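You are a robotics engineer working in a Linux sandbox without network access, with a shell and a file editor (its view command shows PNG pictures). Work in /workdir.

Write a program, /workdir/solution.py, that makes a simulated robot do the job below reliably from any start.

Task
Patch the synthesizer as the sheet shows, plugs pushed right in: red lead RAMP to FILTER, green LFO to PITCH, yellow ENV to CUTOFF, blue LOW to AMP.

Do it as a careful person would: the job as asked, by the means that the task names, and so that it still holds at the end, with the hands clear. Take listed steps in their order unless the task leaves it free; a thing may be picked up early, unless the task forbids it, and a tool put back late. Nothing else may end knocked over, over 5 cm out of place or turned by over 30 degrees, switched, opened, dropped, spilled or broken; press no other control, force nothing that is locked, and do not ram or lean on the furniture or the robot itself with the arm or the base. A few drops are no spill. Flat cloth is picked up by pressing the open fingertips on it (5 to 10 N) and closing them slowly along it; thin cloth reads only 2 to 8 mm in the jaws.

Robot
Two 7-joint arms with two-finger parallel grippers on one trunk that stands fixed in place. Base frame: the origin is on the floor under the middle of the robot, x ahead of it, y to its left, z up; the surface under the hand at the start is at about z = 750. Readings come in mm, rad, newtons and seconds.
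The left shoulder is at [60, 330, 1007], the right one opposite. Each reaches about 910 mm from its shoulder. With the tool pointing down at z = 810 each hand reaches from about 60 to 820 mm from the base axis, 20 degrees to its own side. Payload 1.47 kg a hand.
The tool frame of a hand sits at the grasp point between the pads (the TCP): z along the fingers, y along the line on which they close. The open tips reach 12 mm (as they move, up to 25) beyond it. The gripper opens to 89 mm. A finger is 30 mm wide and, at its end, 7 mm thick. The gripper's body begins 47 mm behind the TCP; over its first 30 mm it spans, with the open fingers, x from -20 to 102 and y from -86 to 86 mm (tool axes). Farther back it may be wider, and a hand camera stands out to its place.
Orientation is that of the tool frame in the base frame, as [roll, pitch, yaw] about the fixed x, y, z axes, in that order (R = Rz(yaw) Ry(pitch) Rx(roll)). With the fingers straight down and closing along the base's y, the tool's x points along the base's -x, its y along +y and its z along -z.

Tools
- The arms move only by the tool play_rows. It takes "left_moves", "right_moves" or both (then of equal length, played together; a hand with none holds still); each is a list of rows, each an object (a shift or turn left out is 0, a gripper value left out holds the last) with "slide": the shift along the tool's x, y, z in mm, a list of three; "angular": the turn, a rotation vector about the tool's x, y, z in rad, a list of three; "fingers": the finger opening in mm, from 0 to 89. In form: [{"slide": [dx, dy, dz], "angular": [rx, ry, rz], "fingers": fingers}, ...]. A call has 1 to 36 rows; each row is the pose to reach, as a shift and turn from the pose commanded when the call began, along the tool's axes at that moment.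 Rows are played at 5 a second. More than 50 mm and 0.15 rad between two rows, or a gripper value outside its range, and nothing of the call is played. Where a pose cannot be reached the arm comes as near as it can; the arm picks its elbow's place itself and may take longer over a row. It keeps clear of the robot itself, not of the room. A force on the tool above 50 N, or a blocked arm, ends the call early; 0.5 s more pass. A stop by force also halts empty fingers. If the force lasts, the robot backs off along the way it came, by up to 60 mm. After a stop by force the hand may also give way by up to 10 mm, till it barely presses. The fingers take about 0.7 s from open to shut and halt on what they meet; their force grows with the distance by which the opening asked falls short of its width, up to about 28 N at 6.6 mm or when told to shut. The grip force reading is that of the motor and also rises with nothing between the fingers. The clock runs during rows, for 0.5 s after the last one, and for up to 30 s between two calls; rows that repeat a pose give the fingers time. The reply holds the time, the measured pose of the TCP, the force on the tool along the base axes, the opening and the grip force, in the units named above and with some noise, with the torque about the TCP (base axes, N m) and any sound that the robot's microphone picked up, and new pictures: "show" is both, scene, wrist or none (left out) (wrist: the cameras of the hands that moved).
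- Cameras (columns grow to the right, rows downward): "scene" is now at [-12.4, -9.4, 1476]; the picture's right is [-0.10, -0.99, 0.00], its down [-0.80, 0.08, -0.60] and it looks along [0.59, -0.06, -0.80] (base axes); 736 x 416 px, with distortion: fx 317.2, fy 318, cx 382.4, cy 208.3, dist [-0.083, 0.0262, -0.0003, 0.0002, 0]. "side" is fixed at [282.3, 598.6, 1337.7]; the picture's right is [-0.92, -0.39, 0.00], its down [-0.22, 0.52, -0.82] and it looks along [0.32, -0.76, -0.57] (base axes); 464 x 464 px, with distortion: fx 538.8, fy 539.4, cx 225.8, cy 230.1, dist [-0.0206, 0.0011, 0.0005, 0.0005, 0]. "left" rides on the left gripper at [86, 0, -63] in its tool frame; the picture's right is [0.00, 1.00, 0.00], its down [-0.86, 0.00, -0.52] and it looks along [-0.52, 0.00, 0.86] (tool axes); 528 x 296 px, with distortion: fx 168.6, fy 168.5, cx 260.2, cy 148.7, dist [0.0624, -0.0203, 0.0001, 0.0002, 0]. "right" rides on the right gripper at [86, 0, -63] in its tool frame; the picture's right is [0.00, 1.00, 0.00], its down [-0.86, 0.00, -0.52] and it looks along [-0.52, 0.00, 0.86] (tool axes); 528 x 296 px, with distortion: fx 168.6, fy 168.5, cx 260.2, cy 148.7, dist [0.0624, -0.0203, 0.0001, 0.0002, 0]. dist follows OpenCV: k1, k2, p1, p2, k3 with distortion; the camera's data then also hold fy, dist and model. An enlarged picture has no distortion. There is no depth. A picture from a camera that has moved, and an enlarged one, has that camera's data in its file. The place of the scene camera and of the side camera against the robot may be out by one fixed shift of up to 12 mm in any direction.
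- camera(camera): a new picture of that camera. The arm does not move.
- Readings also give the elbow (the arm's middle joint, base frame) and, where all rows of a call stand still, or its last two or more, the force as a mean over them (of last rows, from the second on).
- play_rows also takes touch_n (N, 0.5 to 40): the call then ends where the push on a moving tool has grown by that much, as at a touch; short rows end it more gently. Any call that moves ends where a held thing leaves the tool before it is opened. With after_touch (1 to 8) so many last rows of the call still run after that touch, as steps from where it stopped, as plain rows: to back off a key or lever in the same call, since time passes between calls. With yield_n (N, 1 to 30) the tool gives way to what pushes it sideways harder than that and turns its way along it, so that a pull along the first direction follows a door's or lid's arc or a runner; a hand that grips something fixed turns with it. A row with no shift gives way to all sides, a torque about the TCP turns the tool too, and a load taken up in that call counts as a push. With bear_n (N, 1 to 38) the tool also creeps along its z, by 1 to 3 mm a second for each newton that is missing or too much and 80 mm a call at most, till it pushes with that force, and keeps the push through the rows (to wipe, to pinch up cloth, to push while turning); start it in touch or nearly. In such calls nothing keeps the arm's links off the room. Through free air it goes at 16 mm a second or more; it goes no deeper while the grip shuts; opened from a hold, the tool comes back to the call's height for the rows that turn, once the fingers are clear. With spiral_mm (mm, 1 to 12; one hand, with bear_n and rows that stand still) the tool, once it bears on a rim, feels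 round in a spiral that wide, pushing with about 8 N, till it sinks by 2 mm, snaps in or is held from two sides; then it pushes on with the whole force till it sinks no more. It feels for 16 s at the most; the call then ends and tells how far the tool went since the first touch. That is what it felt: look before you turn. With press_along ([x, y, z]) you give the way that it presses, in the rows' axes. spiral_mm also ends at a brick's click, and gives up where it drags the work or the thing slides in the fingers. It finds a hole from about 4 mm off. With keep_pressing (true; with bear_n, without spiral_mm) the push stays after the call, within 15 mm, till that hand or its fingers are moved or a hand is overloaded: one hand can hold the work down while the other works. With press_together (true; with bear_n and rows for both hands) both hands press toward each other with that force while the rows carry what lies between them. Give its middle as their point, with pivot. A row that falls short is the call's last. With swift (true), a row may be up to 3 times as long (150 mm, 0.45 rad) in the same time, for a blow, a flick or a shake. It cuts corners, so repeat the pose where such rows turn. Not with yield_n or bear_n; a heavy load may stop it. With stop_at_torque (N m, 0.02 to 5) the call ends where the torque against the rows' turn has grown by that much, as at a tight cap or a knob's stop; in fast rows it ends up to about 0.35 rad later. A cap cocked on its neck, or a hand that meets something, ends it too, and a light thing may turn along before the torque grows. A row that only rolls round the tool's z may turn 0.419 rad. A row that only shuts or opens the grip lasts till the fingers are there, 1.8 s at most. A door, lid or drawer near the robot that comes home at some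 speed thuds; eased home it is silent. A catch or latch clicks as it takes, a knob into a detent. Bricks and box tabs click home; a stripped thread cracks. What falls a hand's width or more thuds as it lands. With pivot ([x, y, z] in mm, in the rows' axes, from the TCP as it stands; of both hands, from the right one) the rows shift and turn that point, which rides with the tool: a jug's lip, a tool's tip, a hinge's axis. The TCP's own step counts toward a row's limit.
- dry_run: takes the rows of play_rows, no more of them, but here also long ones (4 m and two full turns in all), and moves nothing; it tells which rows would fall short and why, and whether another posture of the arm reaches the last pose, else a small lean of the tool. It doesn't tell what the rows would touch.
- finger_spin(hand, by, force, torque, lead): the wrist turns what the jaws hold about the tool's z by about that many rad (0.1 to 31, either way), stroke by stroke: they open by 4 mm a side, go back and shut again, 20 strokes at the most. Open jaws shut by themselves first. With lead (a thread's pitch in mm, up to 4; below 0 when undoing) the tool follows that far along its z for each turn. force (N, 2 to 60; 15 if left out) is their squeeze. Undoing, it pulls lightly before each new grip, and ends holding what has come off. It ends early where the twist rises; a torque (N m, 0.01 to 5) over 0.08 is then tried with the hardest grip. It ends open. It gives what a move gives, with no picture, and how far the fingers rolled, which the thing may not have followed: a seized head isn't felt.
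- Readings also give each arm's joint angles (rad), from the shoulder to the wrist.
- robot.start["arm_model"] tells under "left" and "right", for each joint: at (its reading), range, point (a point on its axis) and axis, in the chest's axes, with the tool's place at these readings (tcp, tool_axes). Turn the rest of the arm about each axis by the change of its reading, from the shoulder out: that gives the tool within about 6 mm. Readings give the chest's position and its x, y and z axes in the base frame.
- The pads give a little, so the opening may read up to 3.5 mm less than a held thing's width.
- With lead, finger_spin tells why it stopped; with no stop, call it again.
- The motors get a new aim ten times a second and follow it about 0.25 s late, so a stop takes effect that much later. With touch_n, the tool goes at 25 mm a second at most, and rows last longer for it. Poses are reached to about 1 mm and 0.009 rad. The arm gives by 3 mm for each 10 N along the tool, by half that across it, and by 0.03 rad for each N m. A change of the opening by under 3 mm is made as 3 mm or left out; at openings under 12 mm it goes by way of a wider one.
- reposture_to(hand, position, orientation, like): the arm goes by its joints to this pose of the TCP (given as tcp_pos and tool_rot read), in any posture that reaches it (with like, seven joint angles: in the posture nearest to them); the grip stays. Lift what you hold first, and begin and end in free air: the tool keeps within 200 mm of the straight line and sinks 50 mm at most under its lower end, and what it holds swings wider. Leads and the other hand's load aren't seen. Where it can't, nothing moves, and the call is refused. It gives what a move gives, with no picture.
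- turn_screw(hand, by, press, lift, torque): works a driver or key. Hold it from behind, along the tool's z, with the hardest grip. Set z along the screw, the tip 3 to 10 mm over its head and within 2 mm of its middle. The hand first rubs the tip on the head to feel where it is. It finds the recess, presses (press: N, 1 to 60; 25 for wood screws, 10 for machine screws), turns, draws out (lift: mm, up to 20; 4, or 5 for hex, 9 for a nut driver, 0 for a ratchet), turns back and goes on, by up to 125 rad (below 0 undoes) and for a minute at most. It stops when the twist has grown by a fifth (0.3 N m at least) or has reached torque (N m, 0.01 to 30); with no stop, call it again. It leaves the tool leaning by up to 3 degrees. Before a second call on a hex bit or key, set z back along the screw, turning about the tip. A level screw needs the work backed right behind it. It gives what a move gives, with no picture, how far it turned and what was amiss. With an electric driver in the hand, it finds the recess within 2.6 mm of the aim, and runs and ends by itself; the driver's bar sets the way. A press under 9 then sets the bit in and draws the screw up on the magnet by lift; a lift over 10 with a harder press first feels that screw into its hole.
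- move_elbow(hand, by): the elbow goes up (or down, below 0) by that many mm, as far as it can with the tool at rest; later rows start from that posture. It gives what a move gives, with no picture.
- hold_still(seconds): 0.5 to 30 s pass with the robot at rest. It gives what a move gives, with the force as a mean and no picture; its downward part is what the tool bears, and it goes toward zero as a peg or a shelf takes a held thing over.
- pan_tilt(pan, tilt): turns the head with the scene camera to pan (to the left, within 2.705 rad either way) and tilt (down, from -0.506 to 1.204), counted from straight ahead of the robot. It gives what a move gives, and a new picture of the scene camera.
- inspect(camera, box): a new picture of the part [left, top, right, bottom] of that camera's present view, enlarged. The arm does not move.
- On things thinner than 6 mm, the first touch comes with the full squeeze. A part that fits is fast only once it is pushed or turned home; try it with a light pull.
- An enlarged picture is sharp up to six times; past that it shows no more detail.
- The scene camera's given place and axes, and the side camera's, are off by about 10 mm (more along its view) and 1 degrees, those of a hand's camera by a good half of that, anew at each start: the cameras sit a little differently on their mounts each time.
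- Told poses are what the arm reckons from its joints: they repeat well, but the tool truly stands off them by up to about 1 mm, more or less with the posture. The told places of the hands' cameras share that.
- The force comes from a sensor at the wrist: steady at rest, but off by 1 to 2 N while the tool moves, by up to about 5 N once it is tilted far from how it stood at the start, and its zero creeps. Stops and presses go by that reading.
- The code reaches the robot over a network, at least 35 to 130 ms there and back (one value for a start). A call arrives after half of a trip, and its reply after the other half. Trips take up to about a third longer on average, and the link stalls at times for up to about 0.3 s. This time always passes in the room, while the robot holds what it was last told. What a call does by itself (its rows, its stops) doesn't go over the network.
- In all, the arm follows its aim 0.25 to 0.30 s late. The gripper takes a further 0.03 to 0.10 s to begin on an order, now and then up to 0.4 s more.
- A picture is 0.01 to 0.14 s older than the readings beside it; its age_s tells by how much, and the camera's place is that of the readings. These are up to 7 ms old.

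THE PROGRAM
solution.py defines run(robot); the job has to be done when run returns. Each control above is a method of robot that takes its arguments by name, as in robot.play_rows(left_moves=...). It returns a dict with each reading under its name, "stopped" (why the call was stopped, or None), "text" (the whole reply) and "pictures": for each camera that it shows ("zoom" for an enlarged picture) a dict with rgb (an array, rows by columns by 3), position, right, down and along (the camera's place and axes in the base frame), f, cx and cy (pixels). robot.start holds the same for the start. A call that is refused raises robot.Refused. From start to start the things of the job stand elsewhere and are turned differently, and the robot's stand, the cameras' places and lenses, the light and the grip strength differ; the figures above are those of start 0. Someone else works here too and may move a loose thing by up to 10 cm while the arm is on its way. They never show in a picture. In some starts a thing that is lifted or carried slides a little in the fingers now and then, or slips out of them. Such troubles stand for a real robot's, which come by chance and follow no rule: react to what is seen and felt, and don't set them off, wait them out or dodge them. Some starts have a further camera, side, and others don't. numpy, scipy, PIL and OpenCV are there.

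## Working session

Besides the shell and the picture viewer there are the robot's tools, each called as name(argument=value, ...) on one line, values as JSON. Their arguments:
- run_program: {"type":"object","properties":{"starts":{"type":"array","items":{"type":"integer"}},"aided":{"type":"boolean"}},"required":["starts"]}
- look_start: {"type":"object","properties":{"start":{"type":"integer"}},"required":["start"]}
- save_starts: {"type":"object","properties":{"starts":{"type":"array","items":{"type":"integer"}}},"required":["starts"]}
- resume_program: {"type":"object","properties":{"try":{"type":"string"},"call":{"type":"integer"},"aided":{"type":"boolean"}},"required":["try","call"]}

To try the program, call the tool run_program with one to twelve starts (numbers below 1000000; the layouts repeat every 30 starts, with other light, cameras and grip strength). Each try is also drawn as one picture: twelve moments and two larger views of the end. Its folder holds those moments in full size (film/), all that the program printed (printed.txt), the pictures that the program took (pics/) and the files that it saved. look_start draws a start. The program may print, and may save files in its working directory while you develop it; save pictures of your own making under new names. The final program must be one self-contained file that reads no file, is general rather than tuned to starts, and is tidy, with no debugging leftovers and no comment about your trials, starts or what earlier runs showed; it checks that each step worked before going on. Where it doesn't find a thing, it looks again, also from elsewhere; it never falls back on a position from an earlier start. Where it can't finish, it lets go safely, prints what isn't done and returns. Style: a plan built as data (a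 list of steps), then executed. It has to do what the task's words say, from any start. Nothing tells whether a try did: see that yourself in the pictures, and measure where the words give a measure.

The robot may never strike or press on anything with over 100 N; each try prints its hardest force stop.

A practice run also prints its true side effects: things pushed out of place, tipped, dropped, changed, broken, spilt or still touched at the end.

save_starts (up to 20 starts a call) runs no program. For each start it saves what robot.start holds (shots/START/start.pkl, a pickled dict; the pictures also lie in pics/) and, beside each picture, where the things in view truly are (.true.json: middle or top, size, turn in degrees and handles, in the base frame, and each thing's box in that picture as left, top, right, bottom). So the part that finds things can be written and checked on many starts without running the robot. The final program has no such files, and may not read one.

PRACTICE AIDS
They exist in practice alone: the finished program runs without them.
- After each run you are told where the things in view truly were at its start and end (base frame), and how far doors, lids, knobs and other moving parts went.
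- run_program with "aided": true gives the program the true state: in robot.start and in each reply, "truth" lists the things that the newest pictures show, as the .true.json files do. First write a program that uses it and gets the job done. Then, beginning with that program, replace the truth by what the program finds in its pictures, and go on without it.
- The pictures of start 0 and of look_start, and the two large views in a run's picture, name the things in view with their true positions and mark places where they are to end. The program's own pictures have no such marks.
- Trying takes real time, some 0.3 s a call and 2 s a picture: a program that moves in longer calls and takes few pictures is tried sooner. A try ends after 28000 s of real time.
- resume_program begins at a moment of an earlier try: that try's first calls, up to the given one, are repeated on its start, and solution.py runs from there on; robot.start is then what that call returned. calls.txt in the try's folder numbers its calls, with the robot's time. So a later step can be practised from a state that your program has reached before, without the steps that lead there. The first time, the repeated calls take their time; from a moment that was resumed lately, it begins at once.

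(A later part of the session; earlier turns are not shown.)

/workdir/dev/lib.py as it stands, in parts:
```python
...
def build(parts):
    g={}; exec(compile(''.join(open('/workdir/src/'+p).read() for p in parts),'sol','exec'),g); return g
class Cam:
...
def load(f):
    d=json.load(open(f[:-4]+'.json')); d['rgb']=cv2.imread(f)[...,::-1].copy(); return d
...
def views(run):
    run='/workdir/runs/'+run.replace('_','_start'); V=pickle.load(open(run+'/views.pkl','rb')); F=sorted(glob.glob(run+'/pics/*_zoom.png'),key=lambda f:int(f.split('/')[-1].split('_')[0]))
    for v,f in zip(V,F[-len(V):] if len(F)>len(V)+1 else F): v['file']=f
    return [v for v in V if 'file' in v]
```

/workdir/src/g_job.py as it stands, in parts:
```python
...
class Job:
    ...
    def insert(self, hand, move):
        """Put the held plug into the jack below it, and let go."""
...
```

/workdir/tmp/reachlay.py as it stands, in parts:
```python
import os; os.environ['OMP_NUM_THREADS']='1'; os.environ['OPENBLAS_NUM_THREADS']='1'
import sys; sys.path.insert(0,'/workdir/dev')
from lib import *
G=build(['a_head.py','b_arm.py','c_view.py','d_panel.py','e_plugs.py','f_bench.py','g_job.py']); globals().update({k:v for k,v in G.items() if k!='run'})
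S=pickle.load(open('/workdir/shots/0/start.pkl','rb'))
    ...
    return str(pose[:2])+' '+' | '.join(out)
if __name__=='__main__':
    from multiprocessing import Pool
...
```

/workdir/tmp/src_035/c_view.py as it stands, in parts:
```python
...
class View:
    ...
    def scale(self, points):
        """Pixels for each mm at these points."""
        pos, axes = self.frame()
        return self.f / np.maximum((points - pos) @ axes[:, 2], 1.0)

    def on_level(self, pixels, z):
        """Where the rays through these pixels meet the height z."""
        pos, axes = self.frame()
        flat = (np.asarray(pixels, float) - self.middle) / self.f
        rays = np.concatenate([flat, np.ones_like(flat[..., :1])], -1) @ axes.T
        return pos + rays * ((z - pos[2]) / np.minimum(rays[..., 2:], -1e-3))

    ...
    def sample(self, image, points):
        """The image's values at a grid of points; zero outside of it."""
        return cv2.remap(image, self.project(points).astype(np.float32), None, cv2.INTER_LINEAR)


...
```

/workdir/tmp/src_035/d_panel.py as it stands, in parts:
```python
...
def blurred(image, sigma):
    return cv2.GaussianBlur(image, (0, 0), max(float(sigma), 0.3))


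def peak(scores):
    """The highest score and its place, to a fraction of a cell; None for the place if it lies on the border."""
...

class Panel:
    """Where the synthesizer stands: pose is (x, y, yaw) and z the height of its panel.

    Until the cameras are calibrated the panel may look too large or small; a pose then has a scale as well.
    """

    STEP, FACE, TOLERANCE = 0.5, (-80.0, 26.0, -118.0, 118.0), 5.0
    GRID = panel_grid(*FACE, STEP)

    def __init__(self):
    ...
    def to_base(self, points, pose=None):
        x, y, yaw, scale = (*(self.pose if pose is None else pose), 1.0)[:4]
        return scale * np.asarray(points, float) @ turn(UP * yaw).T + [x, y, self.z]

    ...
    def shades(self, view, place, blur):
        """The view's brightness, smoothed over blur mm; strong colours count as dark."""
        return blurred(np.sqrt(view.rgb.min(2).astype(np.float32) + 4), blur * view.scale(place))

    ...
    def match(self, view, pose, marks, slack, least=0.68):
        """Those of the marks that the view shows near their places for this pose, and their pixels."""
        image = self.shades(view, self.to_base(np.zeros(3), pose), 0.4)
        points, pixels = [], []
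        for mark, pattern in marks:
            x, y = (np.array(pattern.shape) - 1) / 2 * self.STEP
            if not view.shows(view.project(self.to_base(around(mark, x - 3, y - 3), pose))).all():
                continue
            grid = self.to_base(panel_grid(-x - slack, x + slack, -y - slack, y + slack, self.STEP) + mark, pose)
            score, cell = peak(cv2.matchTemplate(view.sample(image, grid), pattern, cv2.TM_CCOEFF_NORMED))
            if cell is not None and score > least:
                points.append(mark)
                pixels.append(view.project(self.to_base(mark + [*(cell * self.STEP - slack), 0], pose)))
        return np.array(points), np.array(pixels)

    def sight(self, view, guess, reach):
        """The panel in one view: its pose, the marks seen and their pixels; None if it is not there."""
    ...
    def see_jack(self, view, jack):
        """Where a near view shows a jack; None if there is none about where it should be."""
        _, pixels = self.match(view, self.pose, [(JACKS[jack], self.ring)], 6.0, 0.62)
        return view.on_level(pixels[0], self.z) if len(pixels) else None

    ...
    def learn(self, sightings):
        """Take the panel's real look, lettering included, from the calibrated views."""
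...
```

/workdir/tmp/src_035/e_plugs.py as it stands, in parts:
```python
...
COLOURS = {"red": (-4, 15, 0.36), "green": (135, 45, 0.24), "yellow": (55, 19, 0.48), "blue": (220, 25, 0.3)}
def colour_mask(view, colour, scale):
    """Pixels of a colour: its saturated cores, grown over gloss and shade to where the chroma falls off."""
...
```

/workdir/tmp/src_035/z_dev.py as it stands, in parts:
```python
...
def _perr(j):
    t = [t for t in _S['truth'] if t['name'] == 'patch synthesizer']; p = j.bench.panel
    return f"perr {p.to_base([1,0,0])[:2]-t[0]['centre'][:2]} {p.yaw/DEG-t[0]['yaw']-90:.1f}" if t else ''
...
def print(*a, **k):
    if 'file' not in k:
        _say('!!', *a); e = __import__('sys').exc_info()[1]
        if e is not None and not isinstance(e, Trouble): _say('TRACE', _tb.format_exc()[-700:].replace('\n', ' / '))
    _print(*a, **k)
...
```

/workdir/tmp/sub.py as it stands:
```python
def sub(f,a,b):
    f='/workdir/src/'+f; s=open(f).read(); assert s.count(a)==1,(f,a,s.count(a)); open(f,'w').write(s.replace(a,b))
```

```bash
cd /workdir; grep -n "inspect\|pan_tilt" runs/036_start230/calls.log | tail -42 | head -12; ls runs/036_start230/pics | grep png | tail -42 | head -12; cat tmp/p.py; cat tmp/v.py; cat dev/lib.py
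```

```text
324:324 None survey inspect 
325:325 None survey inspect 
328:328 None pick_up inspect 
330:330 None pick_up inspect 
334:334 None pick_up inspect 
350:350 None aim inspect 
351:351 None aim inspect 
363:363 None survey inspect 
364:364 None survey inspect 
365:365 778.5 calibrate pan_tilt 
366:366 None calibrate inspect 
367:367 None calibrate inspect 
373_zoom.png
374_zoom.png
377_zoom.png
379_zoom.png
383_zoom.png
400_zoom.png
401_zoom.png
414_zoom.png
415_zoom.png
416_scene.png
417_zoom.png
418_zoom.png
import sys,glob,os; sys.path.insert(0,'/workdir/dev')
from lib import *
# usage: p.py cols scale run:a-b,c   (picture numbers of a clean run)
cols,sc=int(sys.argv[1]),float(sys.argv[2]); ims=[]
for a in sys.argv[3:]:
    run,sel=a.split(':'); d='/workdir/runs/'+run.replace('_','_start')
    ins=[l.split() for l in open(d+'/calls.txt') if 'inspect' in l]
    fs=sorted(glob.glob(d+'/pics/*zoom*.png'))
    for k,f in enumerate(fs):
        n=int(ins[k][0]); ok=False
        for s in sel.split(','):
            if s==str(n) or ('-' in s and int(s.split('-')[0])<=n<=int(s.split('-')[1])): ok=True
        if ok:
            im=cv2.imread(f); k=sc*528/im.shape[1]; im=cv2.resize(im,(int(528*sc),int(296*sc)),interpolation=cv2.INTER_AREA if k<1 else cv2.INTER_CUBIC)
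            cv2.putText(im,f"{run[4:]}:{n}",(3,13),0,.45,(0,255,255)); ims.append(im)
tile(ims,cols)
import sys; sys.path.insert(0,'/workdir/dev')
from lib import *
# usage: v.py cols scale run:n,n,tag ...
cols,sc=int(sys.argv[1]),float(sys.argv[2]); ims=[]
for a in sys.argv[3:]:
    run,sel=a.split(':'); V=views(run)
    for v in V:
        ok=False
        for s in sel.split(','):
            if s==str(v['n']) or s==v['tag'] or s==v['tag']+'.'+v['cam']: ok=True
            if '-' in s and int(s.split('-')[0])<=v['n']<=int(s.split('-')[1]): ok=True
        if ok:
            im=cv2.imread(v['file']); k=sc*528/im.shape[1]; im=cv2.resize(im,(int(528*sc),int(296*sc)),interpolation=cv2.INTER_AREA if k<1 else cv2.INTER_CUBIC)
            cv2.putText(im,f"{a.split(':')[0][4:]}:{v['n']} {v['tag']}",(3,13),0,.45,(0,255,255)); ims.append(im)
tile(ims,cols)
import sys,json,glob,pickle,cv2,numpy as np,time
np.set_printoptions(precision=2,suppress=True,linewidth=200)
def build(parts):
    g={}; exec(compile(''.join(open('/workdir/src/'+p).read() for p in parts),'sol','exec'),g); return g
class Cam:
    def __init__(s,name): s.name=name; s.fix=np.zeros(6); s.doubt=np.array([10,10,30,.0175,.0175,.0175])*(1 if name=='scene' else .6)
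def load(f):
    d=json.load(open(f[:-4]+'.json')); d['rgb']=cv2.imread(f)[...,::-1].copy(); return d
def draw(G,im,view,plug,col=(255,255,255),k=1):
    s=G['Silhouette'].__new__(G['Silhouette']); s.view=view
    side,back=s.bearings(plug); along,radius,angle=G['OUTLINE'].T[:,:,None]
    P=plug.shoulder+along*plug.tail+radius*(np.cos(angle)*side+np.sin(angle)*back)
    for p in view.project(np.vstack([P,plug.shoulder-30*plug.tail])): cv2.circle(im,tuple(int(round(c)) for c in ((p+.5)*k-.5)*8),6,col,-1,cv2.LINE_AA,3)
def tile(ims,cols,out='/workdir/tmp/m.png'):
    rows=[]
    for i in range(0,len(ims),cols):
        r=ims[i:i+cols];H=max(m.shape[0] for m in r)
        rows.append(np.hstack([np.pad(m,((0,H-m.shape[0]),(0,0),(0,0))) for m in r]))
    W=max(r.shape[1] for r in rows)
    cv2.imwrite(out,np.vstack([np.pad(r,((0,0),(0,W-r.shape[1]),(0,0))) for r in rows]))
def views(run):
    run='/workdir/runs/'+run.replace('_','_start'); V=pickle.load(open(run+'/views.pkl','rb')); F=sorted(glob.glob(run+'/pics/*_zoom.png'),key=lambda f:int(f.split('/')[-1].split('_')[0]))
    for v,f in zip(V,F[-len(V):] if len(F)>len(V)+1 else F): v['file']=f
    return [v for v in V if 'file' in v]
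```

```bash
cd /workdir; python3 tmp/v.py 2 1.4 036_230:325,364,367,370
```

```text
(no output)
```

View /workdir/tmp/m.png

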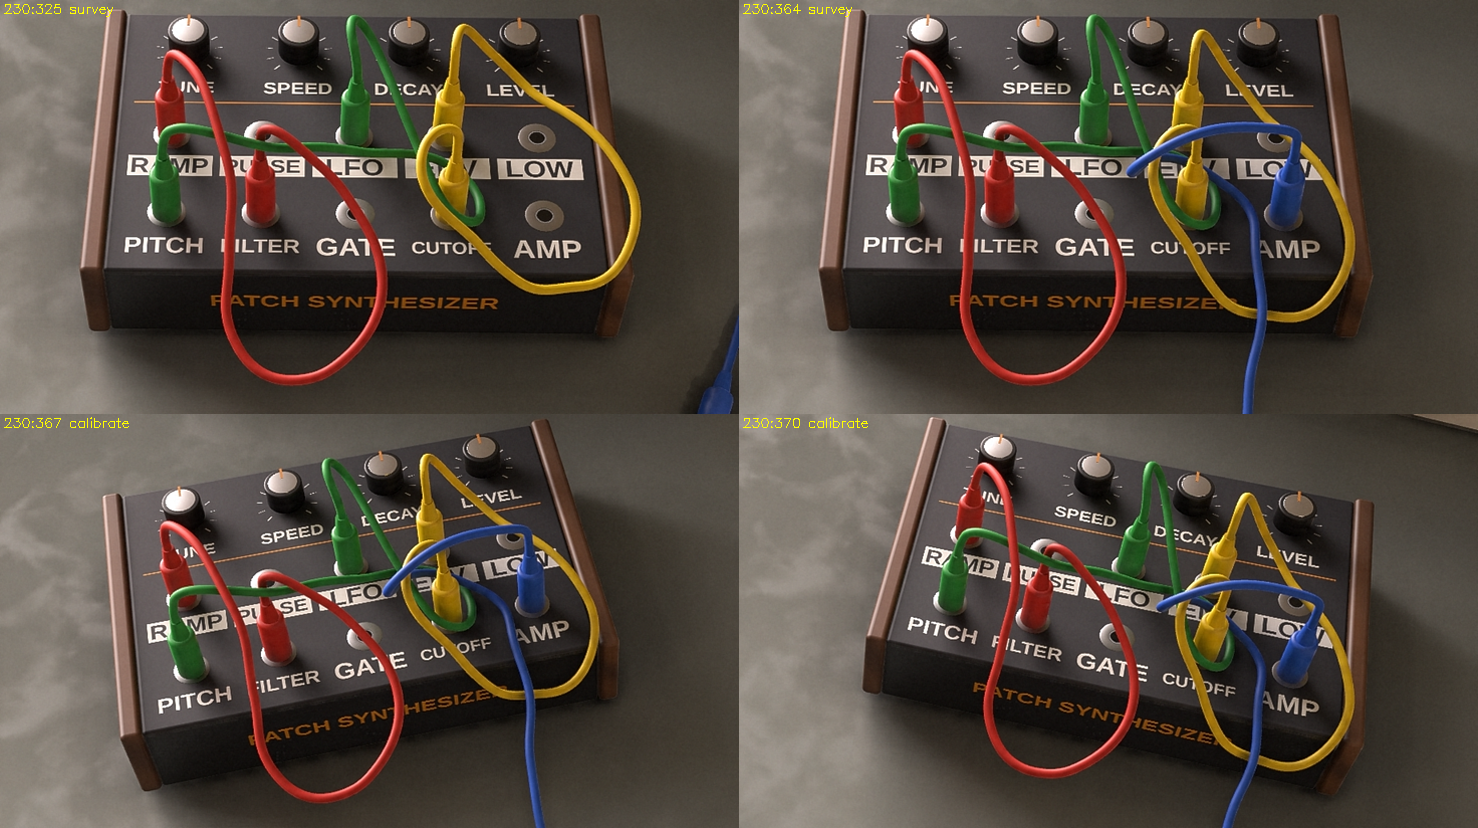

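```bash
cd /workdir; sed -n 1,75p src/e_plugs.py; ls runs | cut -c1-3 | uniq -c | tail -8; nproc
```

```text
# ---------------------------------------------------------------- finding plugs

# Hue and its tolerance, in degrees, and the saturation that marks the core of each lead's colour.
COLOURS = {"red": (-4, 15, 0.36), "green": (135, 45, 0.24), "yellow": (55, 19, 0.48), "blue": (220, 25, 0.3)}


def colour_mask(view, colour, scale):
    """Pixels of a colour: its saturated cores, grown over gloss and shade to where the chroma falls off."""
    hue, tolerance, core = COLOURS[colour]
    image = blurred(view.rgb.astype(np.float32), 0.7)
    grey = np.median(image[::4, ::4].reshape(-1, 3), 0) + 5
    h, s, v = cv2.split(cv2.cvtColor(image * np.clip(grey.mean() / grey, 0.85, 1.2), cv2.COLOR_RGB2HSV))
    chroma = s * v * (np.abs((h - hue + 180) % 360 - 180) < tolerance)

    def widest(values, mm):
        size = 2 * max(int(round(mm * scale)), 2) + 1
        return cv2.dilate(values, cv2.getStructuringElement(cv2.MORPH_ELLIPSE, (size, size)))

    near_core = widest((chroma > core * (v + 12)).astype(np.uint8), 6.0)
    return near_core & (chroma > 0.4 * widest(chroma, 2.5)) & (chroma > 0.3 * core * v + 6)


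class Silhouette:
    """What a view shows of one colour, as the signed distance to its edge in pixels; below zero inside."""

    def __init__(self, view, colour, near):
        self.view, mask = view, colour_mask(view, colour, view.scale(near))
        _, labels, stats, _ = cv2.connectedComponentsWithStats(1 - mask, connectivity=4)
        mask[(stats[:, cv2.CC_STAT_AREA] < 70 * view.scale(near) ** 2)[labels]] = 1
        inside, outside = (cv2.distanceTransform(m, cv2.DIST_L2, cv2.DIST_MASK_PRECISE) for m in (mask, 1 - mask))
        self.edge = blurred(np.minimum(outside - inside + mask - 0.5, 500), 0.8)

    def depth(self, points):
        """How far, in mm, the points appear outside of the colour."""
        pixels = self.view.project(points)
        edge = map_coordinates(self.edge, [pixels[..., 1], pixels[..., 0]], order=1, mode="nearest")
        return np.where(self.view.shows(pixels), edge / self.view.scale(points), 10.0)

    def cores(self):
        """The pixels that lie deepest inside of the colour, the deepest first, and their depths in pixels."""
        rows, columns = np.nonzero((self.edge <= cv2.erode(self.edge, np.ones((5, 5)))) & (self.edge < -1.5))
        order = np.argsort(self.edge[rows, columns])[:400]
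        return np.stack([columns, rows], 1)[order], -self.edge[rows, columns][order]

    def spread(self, z):
        """Points of the colour, as if it all lay on the height z."""
        pixels = np.argwhere(self.edge < 0.3)[:, ::-1]
        return self.view.on_level(np.random.default_rng(0).permutation(pixels)[:4000], z)

    def bearings(self, plug):
        """Unit vectors across the plug: sideways as seen from the camera, and toward the cord in the picture."""
        ray = unit(plug.shoulder + plug.tail * BARREL / 2 - self.view.frame()[0])
        side = unit(np.cross(plug.tail, ray))
        return side, np.cross(side, plug.tail) * -np.sign(plug.tail @ ray + 1e-9)

    def misfit(self, plug):
        """How far the plug's outline lies from the colour's edge, point by point."""
        side, back = self.bearings(plug)
        along, radius, angle = OUTLINE.T[:, :, None]
        return self.depth(plug.shoulder + along * plug.tail + radius * (np.cos(angle) * side + np.sin(angle) * back))

    def likeness(self, plug):
        """From 0 to 1: is the colour where the plug's barrel and boot would be, and not beside them?"""
        side, _ = self.bearings(plug)
        along, across, weight = PROBES.T
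        inside = np.clip(0.5 - self.depth(plug.shoulder + along[:, None] * plug.tail + across[:, None] * side), 0, 1)
        return float(inside @ weight)


def plug_outline():
    """Points of a plug's outline, as distance from the shoulder, radius and angle round the axis."""
    flanks = [(a, RADIUS, 0) for a in np.linspace(3, BARREL - 3, 6)]
    boot = [(BARREL + 4, 4.0, 0), (BARREL + 8, 3.3, 0)]
    rims = [(0, RADIUS, -a * DEG) for a in (25, 40, 50, 58)] + [(BARREL, RADIUS, a * DEG) for a in (15, 30)]
      3 029
     12 030
     12 031
     12 032
      1 033
     12 034
     12 035
     12 036
2
```

```bash
cd /workdir; cp src/d_panel.py tmp/d_panel_old.py; cp tmp/d_panel_old.py src/d_old.py; python3 - <<'E'
import sys; sys.path.insert(0,'tmp')
from sub import sub
sub('d_panel.py','''class Panel:
    """Where the synthesizer stands''','''def correlation(image, clear, pattern):
    """The normalized correlation of a pattern with an image's clear pixels, at each shift; 0 where too few are."""
    def sums(a, b):
        return cv2.matchTemplate(a * clear, b, cv2.TM_CCORR)

    ones, image = np.ones_like(pattern), image - image.mean()
    count = np.maximum(sums(1, ones), 1)
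    image_sum, pattern_sum = sums(image, ones), sums(1, pattern)
    spread = (sums(image ** 2, ones) - image_sum ** 2 / count) * (sums(1, pattern ** 2) - pattern_sum ** 2 / count)
    score = (sums(image, pattern) - image_sum * pattern_sum / count) / np.sqrt(np.maximum(spread, 1e-6))
    return score * (count > 0.5 * pattern.size)


class Panel:
    """Where the synthesizer stands''')
sub('d_panel.py','''        """Those of the marks that the view shows near their places for this pose, and their pixels."""
        image = self.shades(view, self.to_base(np.zeros(3), pose), 0.4)
        points, pixels = [], []
''','''        """Those of the marks that the view shows, between the leads, near their places; and their pixels."""
        place, points, pixels = self.to_base(np.zeros(3), pose), [], []
        leads = np.any([colour_mask(view, colour, view.scale(place)) for colour in COLOURS], 0)
        image, leads = self.shades(view, place, 0.4), blurred(leads.astype(np.float32), 0.7 * view.scale(place))
''')
sub('d_panel.py','''            score, cell = peak(cv2.matchTemplate(view.sample(image, grid), pattern, cv2.TM_CCOEFF_NORMED))
''','''            clear = (view.sample(leads, grid) < 0.1).astype(np.float32)
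            score, cell = peak(correlation(view.sample(image, grid), clear, pattern))
''')
E
cat > tmp/marks.py <<'E'
import os; os.environ['OMP_NUM_THREADS']='1'; os.environ['OPENBLAS_NUM_THREADS']='1'
import sys; sys.path.insert(0,'/workdir/dev')
from lib import *
cv2.setNumThreads(1)
GN=build(['a_head.py','b_arm.py','c_view.py','d_panel.py','e_plugs.py','f_bench.py']); GO=build(['a_head.py','b_arm.py','c_view.py','d_old.py','e_plugs.py','f_bench.py'])
def one(run):
    V=views(run); out=[]; res={}
    first=[v for v in V if v['tag']=='survey'][0]
    cal=[v for v in V if v['n']<first['n'] and v['tag']=='calibrate'][-7:]
    fixes={}
    for v in V:
        if v['n']>=first['n'] and v['cam'] not in fixes: fixes[v['cam']]=v['fix']
    if len(fixes)<3: return None
    for name,G in (('old',GO),('new',GN)):
        cams={k:Cam(k) for k in fixes}
        for k in cams: cams[k].fix=fixes[k]
        P=G['Panel'](); P.pose,P.z=first['panel']; P.calibrated=True
        mk=lambda v:G['View'](cams[v['cam']],load(v['file']))
        P.learn([(mk(v),0,0) for v in cal if v is not cal[0] or True])
        S=[v for v in V if v['tag']=='survey']; rows=[]
        for v in S[1::2]:
            t=[t for t in v['truth'] if t['name']=='patch synthesizer']
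            s=P.sight(mk(v),v['panel'][0],60)
            rows.append((0,np.full(3,np.nan)) if s is None else (len(s[1]),s[0]))
        A=[]
        for v in V:
            if v['tag']=='aim':
                P.pose=v['panel'][0]; view=mk(v)
                pos,rot=v['pose']; sh=pos+rot@v['held'][0]
                jack=min(G['JACKS'],key=lambda j:G['dist'](P.to_base(G['JACKS'][j])[:2],sh[:2]))
                ctr=view.on_level(view.size/2,P.z)
                if G['dist'](ctr,P.to_base(G['JACKS'][jack]))>25: continue
                r=P.see_jack(view,jack); A.append((v['n'],None if r is None else (r-P.to_base(G['JACKS'][jack]))[:2]))
        res[name]=rows,A
    o,n=res['old'][0],res['new'][0]
    d=np.array([(a[1]-b[1])*[1,1,57] for a,b in zip(o,n)])
    s=f"{run} old {[a[0] for a in o]} new {[a[0] for a in n]} maxdiff {np.nanmax(np.abs(d),0)}"
    for (k,a),(_,b) in zip(res['old'][1],res['new'][1]):
        if (a is None)!=(b is None) or (a is not None and np.abs(a-b).max()>.3): s+=f"\n     aim {k} {a} {b}"
    return s+f" aims {len(res['old'][1])} unseen {sum(a is None for _,a in res['old'][1])}/{sum(a is None for _,a in res['new'][1])}"
if __name__=='__main__':
    from multiprocessing import Pool
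    runs=[os.path.basename(r).replace('start','') for a in sys.argv[1:] for r in sorted(glob.glob(f'/workdir/runs/{a}*'))]
    with Pool(2) as p:
        for r in p.imap(one,runs): print(r,flush=True)
E
time python3 tmp/marks.py 036 034
```

```text
036_223 old [20, 16, 17, 17, 15, 14, 15, 11, 11, 10, 11, 8, 9] new [20, 19, 19, 19, 17, 16, 17, 17, 16, 15, 14, 11, 11] maxdiff [0.13 0.15 0.11]
     aim 363 [0.46 0.77] [1.   0.32] aims 3 unseen 0/0
036_229 old [20, 17, 17, 16, 14, 14, 13, 8, 10, 9, 8] new [20, 20, 19, 19, 16, 17, 17, 16, 15, 11, 11] maxdiff [0.05 0.21 0.09] aims 4 unseen 0/0
036_230 old [20, 14, 14, 15, 12, 7, 10, 7, 6, 0] new [20, 19, 19, 18, 17, 14, 15, 12, 12, 9] maxdiff [0.09 0.02 0.05]
     aim 196 None [-0.04 -0.52]
     aim 200 None [ 0.46 -1.14]
     aim 276 None [-0.15  1.24]
     aim 280 None [0.95 1.1 ] aims 9 unseen 6/2
036_232 old [19, 14, 15, 15, 12, 11, 8, 10, 8, 8, 7] new [19, 18, 18, 18, 16, 15, 13, 12, 11, 12, 10] maxdiff [0.08 0.08 0.06]
     aim 203 None [0.07 0.42]
     aim 245 None [ 0.14 -0.79]
     aim 249 None [ 1.58 -0.29]
     aim 283 None [ 1.31 -0.15]
     aim 287 None [ 2.   -0.54] aims 10 unseen 9/4
036_233 old [20, 20, 15, 16, 14, 13, 9, 10, 10, 8, 7] new [20, 20, 19, 19, 17, 16, 14, 14, 14, 13, 12] maxdiff [0.09 0.1  0.06] aims 1 unseen 0/0
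036_240 old [20, 20, 17, 17, 11, 13, 9, 10, 10, 7, 8] new [20, 20, 18, 18, 17, 16, 15, 15, 13, 10, 11] maxdiff [0.11 0.33 0.12] aims 5 unseen 0/0
036_241 old [20, 15, 17, 14, 12, 14, 10, 11, 11, 10, 8] new [20, 20, 20, 17, 17, 17, 16, 16, 15, 13, 13] maxdiff [0.09 0.09 0.05] aims 4 unseen 0/0
036_244 old [20, 17, 17, 13, 13, 14, 11, 11, 10, 8, 8] new [20, 20, 20, 19, 19, 19, 19, 18, 17, 14, 15] maxdiff [0.14 0.24 0.11] aims 5 unseen 0/0
036_248 old [20, 15, 17, 17, 15, 14, 11, 11, 9, 10, 10, 10, 9, 9] new [20, 19, 18, 19, 17, 16, 14, 14, 13, 12, 12, 12, 12, 11] maxdiff [0.07 0.14 0.06] aims 2 unseen 0/0
036_249 old [20, 17, 17, 17, 14, 14, 9, 11, 7, 8, 8] new [20, 19, 19, 18, 17, 16, 15, 14, 12, 12, 12] maxdiff [0.04 0.1  0.06] aims 2 unseen 0/0
036_252 old [20, 20, 15, 16, 12, 13, 9, 10, 10, 10, 8, 8] new [20, 20, 19, 19, 16, 16, 12, 14, 14, 14, 10, 11] maxdiff [0.09 0.13 0.07]
     aim 238 None [0.05 0.38]
     aim 240 None [-0.35 -0.15] aims 6 unseen 3/1
036_253 old [20, 20, 16, 16, 14, 15, 11, 10, 11, 10, 9, 11, 8, 7, 5] new [20, 20, 19, 18, 16, 16, 16, 15, 15, 15, 14, 15, 12, 10, 9] maxdiff [0.16 0.24 0.17] aims 1 unseen 0/0
034_204 old [20, 16, 18, 17, 17, 13, 13, 10, 11, 10, 9] new [20, 19, 19, 18, 18, 16, 16, 14, 14, 13, 11] maxdiff [0.03 0.09 0.03]
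     aim 314 None [0.99 0.75]
     aim 316 None [-0.05  0.91] aims 6 unseen 3/1
034_205 old [20, 18, 17, 13, 14, 9, 11, 8, 8] new [20, 20, 18, 17, 18, 15, 17, 11, 14] maxdiff [0.21 0.3  0.15] aims 0 unseen 0/0
034_206 old [20, 16, 16, 13, 13, 9, 10, 8, 8] new [20, 19, 18, 16, 16, 15, 14, 12, 12] maxdiff [0.05 0.1  0.11] aims 6 unseen 0/0
034_207 old [20, 15, 17, 13, 14, 9, 11, 9, 8] new [20, 19, 18, 17, 16, 15, 14, 13, 12] maxdiff [0.07 0.13 0.04] aims 4 unseen 0/0
034_208 old [20, 16, 16, 16, 16, 16, 13, 13, 11, 10, 6, 7] new [20, 19, 19, 18, 19, 19, 17, 14, 13, 12, 10, 9] maxdiff [0.06 0.09 0.05]
     aim 215 None [ 0.16 -2.56]
     aim 217 None [ 0.43 -2.3 ] aims 6 unseen 3/1
034_209 old [20, 16, 16, 13, 13, 10, 10, 7, 8] new [20, 20, 18, 17, 16, 13, 14, 13, 12] maxdiff [0.04 0.06 0.04] aims 2 unseen 0/0
034_210 old [20, 17, 16, 13, 13, 9, 10, 8, 8] new [20, 19, 18, 17, 16, 15, 13, 12, 11] maxdiff [0.04 0.09 0.02] aims 4 unseen 0/0
034_211 old [20, 16, 17, 14, 14, 10, 11, 9, 8] new [20, 19, 19, 17, 16, 16, 15, 13, 12] maxdiff [0.08 0.06 0.05] aims 1 unseen 0/0
034_212 old [20, 16, 16, 14, 13, 9, 10, 5, 8] new [20, 19, 19, 16, 16, 13, 14, 12, 12] maxdiff [0.06 0.06 0.05] aims 2 unseen 0/0
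034_213 old [20, 16, 16, 11, 13, 9, 10, 6, 7] new [20, 19, 19, 17, 16, 15, 14, 13, 12] maxdiff [0.02 0.06 0.04] aims 1 unseen 0/0
034_214 old [20, 16, 17, 12, 14, 10, 11, 6, 8] new [20, 19, 18, 17, 16, 15, 14, 13, 12] maxdiff [0.07 0.09 0.06] aims 3 unseen 0/0
034_215 old [20, 18, 17, 13, 14, 10, 11, 7, 8] new [20, 19, 19, 17, 16, 14, 14, 13, 12] maxdiff [0.04 0.1  0.06] aims 0 unseen 0/0
real	0m57.166s
user	1m43.221s
sys	0m7.104s
```

```bash
cd /workdir; python3 tmp/v.py 3 0.9 036_230:196,276 036_232:203,249,287 034_208:215; grep -E "^\[2(1[3-9]|2[0-9]) " runs/034_start208/out.txt | cut -c1-170;  grep -E "^\[2(4[5-9]|5[0-9]|8[3-9]|9[0-6]) " runs/036_start232/out.txt | cut -c1-170
```

```text
[213 510]   carried az -75 [ 0.3  0.3 -0.2  2.2  1.8  1.1 -2.5]
[214 510]   swivel 39 0.44
[215 510]   jack None
[217 512]   jack None
[219 513]   jack None
[219 513]   hold err along/across/z [-6.5 11.7 -1. ] yaw 41 slope 60/90 CORD
[222 521]   hole True [-0.5  0.1 22.6]
[224 529]   *  529.0 push_home play_rows l [571.5, 73.2, 825.1] F[-0.3, 0.9, 2.6] op 13.6 28.2 q[ 0.2  0.6 -0.1  2.1  1.9  1.3 -2.7] {'touch_n': 28.0}  row 17 (left hand)
[227 539] REFUSED reposture_to was refused: it found no way there; nothing moved
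[245 521]   jack None
[247 523]   jack None
[249 524]   jack None
[249 524]   hold err [-0.4  0.9  2. ] tilt 2/0 CORD
[253 539]   hole True [-2.9  0.7 19.8]
[254 544]   *  544.4 push_home play_rows r [492.4, -88.4, 830.1] F[-0.2, -0.1, 0.7] op 13.9 26.9 q[-0.2  0.7  0.2  2.1  1.4  1.4 -2.7] {'bear_n': 25.0} snap row 4 (right 
[257 554]   inserted
[283 598]   jack None
[285 600]   jack None
[287 601]   jack None
[287 601]   hold err [-0.2  0.3  1. ] tilt 0/0 CORD
[290 609]   hole True [-0.2 -0.4 20.4]
[291 614]   *  613.6 push_home play_rows r [532.1, -90.2, 829.4] F[-0.1, 0.3, 0.1] op 13.9 27.1 q[ 0.3  0.6 -0.3  2.3  2.   1.5 -2.8] {'bear_n': 25.0} snap row 4 (right h
[294 623]   inserted
```

View /workdir/tmp/m.png

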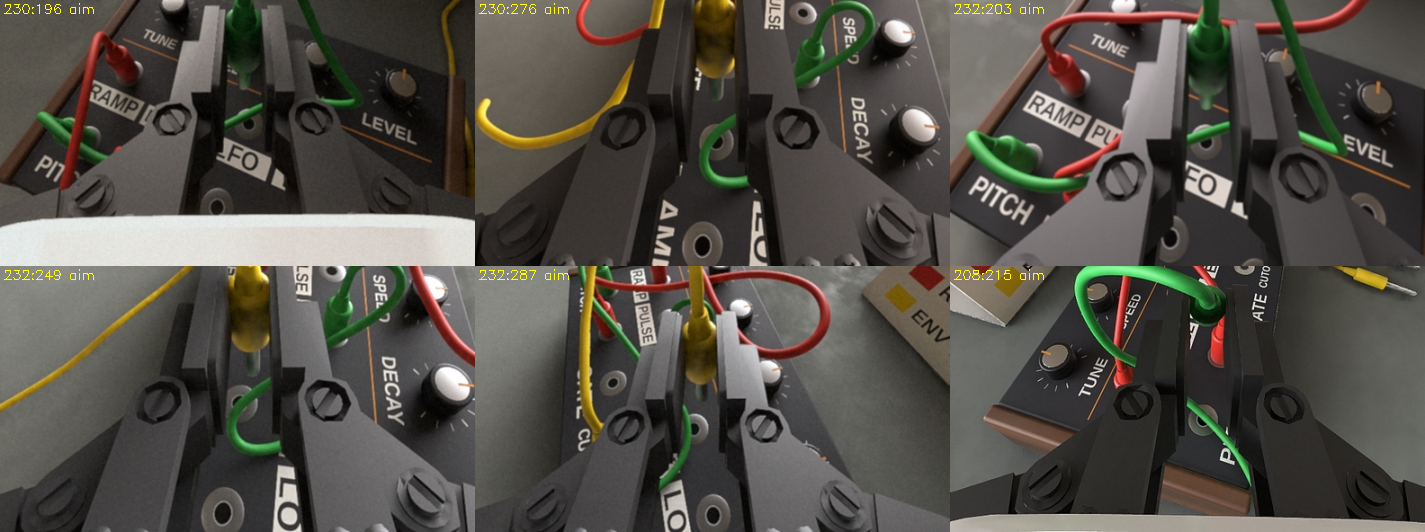

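```bash
cd /workdir; rm src/d_old.py; grep -n -A28 "==  green LFO" runs/036_start223/out.txt | cut -c1-210 | head -75; grep -n -B3 -A3 "REFUSED" runs/036_start253/out.txt | cut -c1-200 | head -50; grep -c REFUSED runs/03[246]*/out.txt
```

```text
55:[173 379] ==  green LFO PITCH
56-[173 379]   grasp left lean 9 (0.0, 28, 6.0) cost 0.6  [230.6  18.9 757.5] [ 8.8 -4.7  0.1] err along/across/z [-1.3 -2.7 -0.5] yaw 177 slope 8/0
57-[179 386]   grasp left lean 21 (0.0, 28, 6.0) cost 4.8  [228.1  19.2 756.8] [ 8.6 -4.9  1.3] err along/across/z [ 1.1 -1.7 -0.3] yaw 176 slope 8/7
58-[186 399]   shut 13.5 27.9 err along/across/z [ 1.1 -1.4 -0.4] yaw 176 slope 8/7 dz [0.  0.1 0. ]
59-[187 404] REFUSED reposture_to was refused: it found no way there; nothing moved
60-[188 407] REFUSED reposture_to was refused: it found no way there; nothing moved
61-[190 409] REFUSED reposture_to was refused: it found no way there; nothing moved
62-[190 409] REFUSED reposture_to was refused: it found no way there; nothing moved
63-[190 409] REFUSED reposture_to was refused: it found no way there; nothing moved
64-[196 424]   put down [ 278.3 -114.   782.6]
65-[196 424] !! push a green plug into LFO: the left arm was refused every way to its goal
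66-[201 439] survey [502.9 -80.4   2.4] 3 g253,-120,16 y592,-287,13 y583,-245,11 b487,-317,35 b512,-351,36
67:[201 439] ==  green LFO PITCH
68-[201 439]   grasp left lean 9 (0.0, 28, 6.0) cost 0.5  [ 253.1 -119.6  757.4] [9.6 2.7 0. ] err along/across/z [-2.7 -1.6  0.4] yaw -175 slope 3/0
69-[207 446]   grasp left lean 9 (0.0, 28, 6.0) cost 4.3  [ 249.8 -120.3  756.8] [9.6 2.9 0.3] err along/across/z [ 0.6 -1.7  0. ] yaw -174 slope 3/2
70-[215 460]   shut 13.5 27.6 err along/across/z [ 0.5 -1.4  0.1] yaw -174 slope 3/2 dz [ 0.  -0.1  0.1]
71-[216 465] REFUSED reposture_to was refused: it found no way there; nothing moved
72-[217 467] REFUSED reposture_to was refused: it found no way there; nothing moved
73-[218 469] REFUSED reposture_to was refused: it found no way there; nothing moved
74-[218 469] REFUSED reposture_to was refused: it found no way there; nothing moved
75-[218 469] REFUSED reposture_to was refused: it found no way there; nothing moved
76-[224 483]   put down [ 275.7 -116.1  778.6]
77-[224 483] !! push a green plug into LFO: the left arm was refused every way to its goal
78-[229 498] survey [502.9 -80.4   2.4] 3 g257,-129,33 y592,-287,13 y583,-245,11 b488,-318,38 b512,-351,37
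79:[229 498] ==  green LFO PITCH
80-[229 498]   grasp left lean 9 (0.0, 28, 6.0) cost 0.3  [ 256.7 -128.7  757.7] [ 8.4  5.5 -0. ] err along/across/z [-1.8 -1.2  0.7] yaw -172 slope 5/-0
81-[235 506]   grasp left lean 9 (0.0, 28, 6.0) cost 4.3  [ 254.3 -129.3  756.8] [8.1 5.8 0.6] err along/across/z [ 0.7 -1.9  0.2] yaw -170 slope 5/3
82-[242 518]   shut 13.5 27.7 err along/across/z [ 0.5 -1.7  0.3] yaw -170 slope 5/4 dz [ 0. -0.  0.]
83-[243 524] REFUSED reposture_to was refused: it found no way there; nothing moved
84-[244 526] REFUSED reposture_to was refused: it found no way there; nothing moved
85-[245 527] REFUSED reposture_to was refused: it found no way there; nothing moved
86-[245 527] REFUSED reposture_to was refused: it found no way there; nothing moved
87-[250 534]   carried az 7 [ 0.6  0.6  0.7  2.  -1.9  1.6  2.4]
88-[251 534]   swivel 2 0.83
89-[252 534]   jack [ 0.4 -0.1  0. ]
90-[252 534]   hold err [-0.3  0.6 -0.4] tilt 0/0 
91-[256 560]   hole True [-0.6  1.3 18.6]
92-[257 564]   *  564.1 push_home play_rows l [480.6, -83.6, 828.0] F[0.2, 0.7, 1.9] op 13.5 28.0 q[ 0.7  0.8  0.6  2.  -2.1  1.7  2.6] {'bear_n': 25.0} snap row 4 (left hand): it sank and bears again, or is he
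93-[260 574]   inserted
94-[266 586] survey [502.9 -80.5   2.4] 4 y592,-286,12 y583,-245,11 b487,-318,36 b512,-351,36
95-[266 586] ==  yellow CUTOFF ENV
96-[266 586]   grasp right lean 21 (0.0, 28, 6.0) cost 3.1  [ 583.4 -245.4  757.3] [9.8 1.9 0. ] err along/across/z [3.3 2.2 0.3] yaw -1 slope 0/0
97-[271 594]   grasp right lean 21 (0.0, 28, 6.0) cost 5.3  [ 581.5 -247.2  756.9] [9.8 2.  0.1] err along/across/z [ 1.1  0.9 -0.1] yaw -0 slope 0/0
98-[279 608]   shut 14.1 27.7 err along/across/z [ 1.   0.9 -0.1] yaw -0 slope 0/0 dz [ 0.  -0.2  0.3]
99-[283 629]   raised 4.0  [ 583.3 -245.8 1207.5]
100-[289 644]   laid [ 254.2 -103.6  756.9]
101-[291 647]   carried az 97 [ 0.   0.2 -0.1  2.2  1.2  1.5 -2.5]
102-[291 647] REFUSED reposture_to was refused: it found no way there; nothing moved
103-[298 664]   put down [269.9  52.9 781.4]
104-[298 664] !! push a yellow plug into CUTOFF: forced
105-[303 680] survey [502.9 -80.5   2.4] 4 y257,-93,42 y245,69,-29 b487,-317,35 b512,-351,35
106-[303 680] ==  yellow CUTOFF ENV
107-[303 680]   grasp right lean 15 (0.0, 28, 6.0) cost 5.5  [256.8 -93.  757.4] [ 7.5  6.6 -0. ] err along/across/z [2.8 0.6 0.3] yaw -0 slope 0/-0
10-[53 99]   raised 4.0  [ 581.9  219.7 1208.5]
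11-[58 110]   laid [250.9 -15.  756.3]
12-[60 113]   carried az -97 [ 0.2  0.3  0.1  2.3  1.6  1.3 -2.6]
13:[60 113] REFUSED reposture_to was refused: it found no way there; nothing moved
14-[67 130]   put down [ 279.  -187.1  779.6]
15-[67 130] !! push a red plug into FILTER: forced
16-[72 141] survey [503.7 -80.3   2.7] 0 r243,-156,-29 r281,-2,-76 g421,130,-20 g407,87,-18 y594,-286,13 y584,-244,9 b490,-317,36 b514,-349,34
--
58-[181 403]   grasp left lean 15 (0.0, 28, 6.0) cost 0.6  [229.6  16.2 756.6] [ 9.1 -4.1  0. ] err along/across/z [-3.4 -1.  -1.4] yaw 180 slope 8/0
59-[187 411]   grasp left lean 21 (0.0, 28, 6.0) cost 4.8  [224.4  17.4 756.2] [ 8.9 -4.4  1.1] err along/across/z [ 1.9  0.3 -1.1] yaw 178 slope 8/6
60-[194 424]   shut 14.0 27.7 err along/across/z [ 1.6  0.4 -1.2] yaw 178 slope 8/6 dz [0.1 0.2 0. ]
61:[195 429] REFUSED reposture_to was refused: it found no way there; nothing moved
62:[196 431] REFUSED reposture_to was refused: it found no way there; nothing moved
63:[198 433] REFUSED reposture_to was refused: it found no way there; nothing moved
64:[198 433] REFUSED reposture_to was refused: it found no way there; nothing moved
65:[198 433] REFUSED reposture_to was refused: it found no way there; nothing moved
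66-[204 448]   put down [ 280.1 -115.8  781.2]
67-[204 448] !! push a green plug into LFO: the left arm was refused every way to its goal
68-[209 464] survey [503.7 -80.3   2.7] 3 g246,-137,56 y593,-285,13 y584,-244,8 b514,-349,33 b490,-317,36
--
70-[209 464]   grasp left lean 9 (0.0, 28, 6.0) cost 0.6  [ 246.3 -136.9  756.9] [ 5.6  8.3 -0.1] err along/across/z [-2.3  0.9 -0.2] yaw 179 slope 0/-0
71-[215 471]   grasp left lean 9 (0.0, 28, 6.0) cost 4.3  [ 243.1 -139.5  756.2] [5.4 8.4 0. ] err along/across/z [ 1.6 -0.6 -0.8] yaw -180 slope 0/0
72-[223 485]   shut 13.7 27.7 err along/across/z [ 1.1 -0.6 -0.9] yaw -180 slope 0/0 dz [ 0.5 -0.3  1.5]
73:[224 490] REFUSED reposture_to was refused: it found no way there; nothing moved
74:[225 492] REFUSED reposture_to was refused: it found no way there; nothing moved
75:[226 494] REFUSED reposture_to was refused: it found no way there; nothing moved
76:[226 494] REFUSED reposture_to was refused: it found no way there; nothing moved
77-[231 501]   carried az 7 [ 0.8  0.5  0.4  2.  -1.8  1.4  2.5]
78-[232 501]   swivel 4 0.9
79-[233 501]   jack [ 1.2 -0.4  0. ]
--
132-[370 833]   grasp right lean 9 (0.0, 28, 6.0) cost 1.4  [259.   24.3 756.3] [ 5.8 -8.1 -0. ] err along/across/z [-1.7 -1.  -1.7] yaw -174 slope 8/-0
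133-[375 840]   grasp right lean 9 (0.0, 28, 6.0) cost 5.2  [257.3  26.2 756.2] [ 5.1 -8.5  1.3] err along/across/z [ 0.7  0.  -0.9] yaw -178 slope 8/7
134-[382 853]   shut 14.0 28.2 err along/across/z [ 0.6 -0.4 -0.5] yaw -178 slope 8/8 dz [0.7 0.4 0. ]
135:[383 858] REFUSED reposture_to was refused: it found no way there; nothing moved
136-[389 871]   carried az 75 [-0.1  0.2  0.   2.4  1.6  1.4 -2.6]
137-[390 871]   swivel 9 0.9
138-[391 871]   jack [0.6 0.9 0. ]
runs/032_start192/out.txt:0
runs/032_start193/out.txt:1
runs/032_start194/out.txt:0
runs/032_start195/out.txt:0
runs/032_start196/out.txt:0
runs/032_start197/out.txt:2
runs/032_start198/out.txt:1
runs/032_start199/out.txt:1
runs/032_start200/out.txt:1
runs/032_start201/out.txt:0
runs/032_start202/out.txt:0
runs/032_start203/out.txt:0
runs/034_start204/out.txt:0
runs/034_start205/out.txt:0
runs/034_start206/out.txt:0
runs/034_start207/out.txt:0
runs/034_start208/out.txt:1
runs/034_start209/out.txt:0
runs/034_start210/out.txt:0
runs/034_start211/out.txt:0
runs/034_start212/out.txt:0
runs/034_start213/out.txt:0
runs/034_start214/out.txt:1
runs/034_start215/out.txt:0
runs/036_start223/out.txt:16
runs/036_start229/out.txt:2
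runs/036_start230/out.txt:1
runs/036_start232/out.txt:3
runs/036_start233/out.txt:1
runs/036_start240/out.txt:2
runs/036_start241/out.txt:0
runs/036_start244/out.txt:1
runs/036_start248/out.txt:1
runs/036_start249/out.txt:2
runs/036_start252/out.txt:1
runs/036_start253/out.txt:11
```

```bash
cd /workdir; sed -n 186,197p runs/036_start223/calls.log | cut -c1-200; sed -n 215,219p runs/036_start223/calls.log | cut -c1-200; sed -n 243,251p runs/036_start223/calls.log | cut -c1-200; grep -n -i "refus" runs/036_start223/calls.txt | head -8 | cut -c1-400; sed -n 186,194p runs/036_start223/calls.txt | cut -c1-300; ls runs/036_start223
```

```text
186 399.3 close_on play_rows l [250.5, 6.3, 783.2] F[-0.1, -0.1, -0.4] op 13.5 27.9 q[0.6 0.2 0.3 2.4 0.1 0.8 0.4]    
187 404.4 lift play_rows l [270.5, 6.7, 889.2] F[-0.1, -0.3, -1.2] op 13.5 28.3 q[ 0.6 -0.   0.3  2.3  0.1  1.1  0.4] {'touch_n': 4.0}   
188 406.6 carry reposture_to l [319.2, -4.7, 876.0] F[-0.5, 0.5, -0.3] op 13.5 28.2 q[ 0.7  0.4  0.6  2.  -0.7  1.5  1.4]    
189 407.9 carry reposture_to l [348.9, -40.3, 888.4] F[-0.7, 0.6, -0.6] op 13.5 27.8 q[ 0.8  0.5  0.5  1.9 -0.9  1.6  1.7]    
190 409.1 carry reposture_to l [371.1, -84.4, 905.9] F[-0.3, 0.5, -0.7] op 13.5 28.3 q[ 0.9  0.5  0.5  1.8 -1.1  1.6  2. ]    
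191 412.5 put_down reposture_to l [278.0, -113.9, 890.0] F[0.1, -0.2, -0.9] op 13.5 28.0 q[0.7 0.2 0.3 2.1 0.4 0.9 1.3]    
192 413.3 put_down play_rows l [278.0, -114.0, 890.0] F[0.0, -0.2, -1.1] op 13.5 27.9 q[0.7 0.2 0.3 2.1 0.4 0.9 1.3]    
193 416.6 put_down play_rows l [278.5, -114.3, 830.0] F[-0.2, -0.1, -1.1] op 13.5 27.7 q[0.7 0.3 0.3 2.1 0.4 0.8 1.3] {'touch_n': 4.0}   
194 420.9 put_down play_rows l [278.1, -114.1, 780.5] F[-0.2, 0.1, -0.9] op 13.5 27.6 q[0.7 0.4 0.3 2.2 0.4 0.6 1.2] {'touch_n': 4.0}  stopped in row 19 (left hand): the force on the tool changed by a
195 421.9 put_down play_rows l [278.3, -114.0, 782.7] F[0.0, -0.3, -0.8] op 13.5 28.3 q[0.7 0.4 0.3 2.2 0.4 0.6 1.2]    
196 423.6 put_down play_rows l [278.3, -114.0, 782.6] F[0.1, -0.3, -0.7] op 27.6 0.1 q[0.7 0.4 0.3 2.2 0.4 0.6 1.2]    
197 435.7 take_stock play_rows l [278.7, -115.2, 1066.0] F[0.1, -0.2, -0.5] op 27.6 0.0 q[0.7 0.  0.3 1.8 0.4 1.4 1.5] {'touch_n': 4.0}   
215 460.3 close_on play_rows l [273.1, -113.6, 777.3] F[-0.1, 0.1, -0.6] op 13.5 27.6 q[ 0.7  0.4  0.4  2.1 -0.1  0.6  1.4]    
216 465.4 lift play_rows l [288.8, -103.1, 882.9] F[-0.2, 0.1, -1.0] op 13.5 27.4 q[0.6 0.2 0.5 2.1 0.  0.9 1.3] {'touch_n': 4.0}   
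217 467.2 carry reposture_to l [325.4, -64.7, 849.2] F[-0.5, 0.3, 0.0] op 13.5 28.2 q[ 0.9  0.4  0.3  1.9 -0.7  1.3  1.9]    
218 468.6 carry reposture_to l [349.5, -68.3, 858.1] F[-0.7, 0.9, -0.3] op 13.5 27.8 q[ 0.9  0.6  0.5  1.8 -1.   1.6  2. ]    
219 471.6 put_down reposture_to l [275.4, -116.9, 886.4] F[0.1, 0.0, -1.1] op 13.5 28.0 q[0.7 0.2 0.4 2.1 0.1 0.9 1.6]    
243 523.7 lift play_rows l [289.2, -105.9, 886.0] F[-0.2, 0.2, -0.9] op 13.5 27.5 q[0.7 0.2 0.4 2.1 0.  0.9 1.6] {'touch_n': 4.0}   
244 525.5 carry reposture_to l [319.0, -64.7, 850.6] F[-0.6, 0.5, -0.4] op 13.5 28.0 q[ 0.9  0.4  0.4  1.9 -0.7  1.4  2. ]    
245 526.8 carry reposture_to l [344.4, -71.6, 858.8] F[-0.8, 0.4, -0.2] op 13.5 27.8 q[ 0.9  0.6  0.5  1.8 -1.   1.6  2.1]    
246 528.1 carry reposture_to l [362.5, -70.6, 876.2] F[-0.6, 0.7, -0.4] op 13.5 27.6 q[ 0.8  0.6  0.6  1.9 -1.3  1.6  2.3]    
247 529.2 carry reposture_to l [373.8, -82.5, 898.1] F[-0.1, 0.7, 0.0] op 13.5 28.4 q[ 0.8  0.6  0.7  2.  -1.5  1.7  2.4]    
248 530.3 carry reposture_to l [374.2, -102.9, 925.1] F[-0.4, 0.9, -0.1] op 13.5 27.9 q[ 0.7  0.6  0.8  2.1 -1.7  1.8  2.5]    
249 531.1 carry play_rows l [373.8, -103.1, 925.5] F[0.0, 0.9, -0.2] op 13.5 27.7 q[ 0.7  0.6  0.8  2.1 -1.7  1.8  2.5]    
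250 533.9 carry play_rows l [482.0, -84.0, 924.5] F[-0.1, 0.8, -0.3] op 13.5 27.6 q[ 0.6  0.6  0.7  2.  -1.9  1.6  2.4]    
251 None aim inspect 
186 399.3 s play_rows
187 404.4 s play_rows
188 406.6 s reposture_to
189 407.9 s reposture_to
190 409.1 s reposture_to
191 412.5 s reposture_to
192 413.3 s play_rows
193 416.6 s play_rows
194 420.9 s play_rows
calls.log
calls.txt
film
film.png
out.txt
pics
printed.txt
solution.py
views.pkl
```

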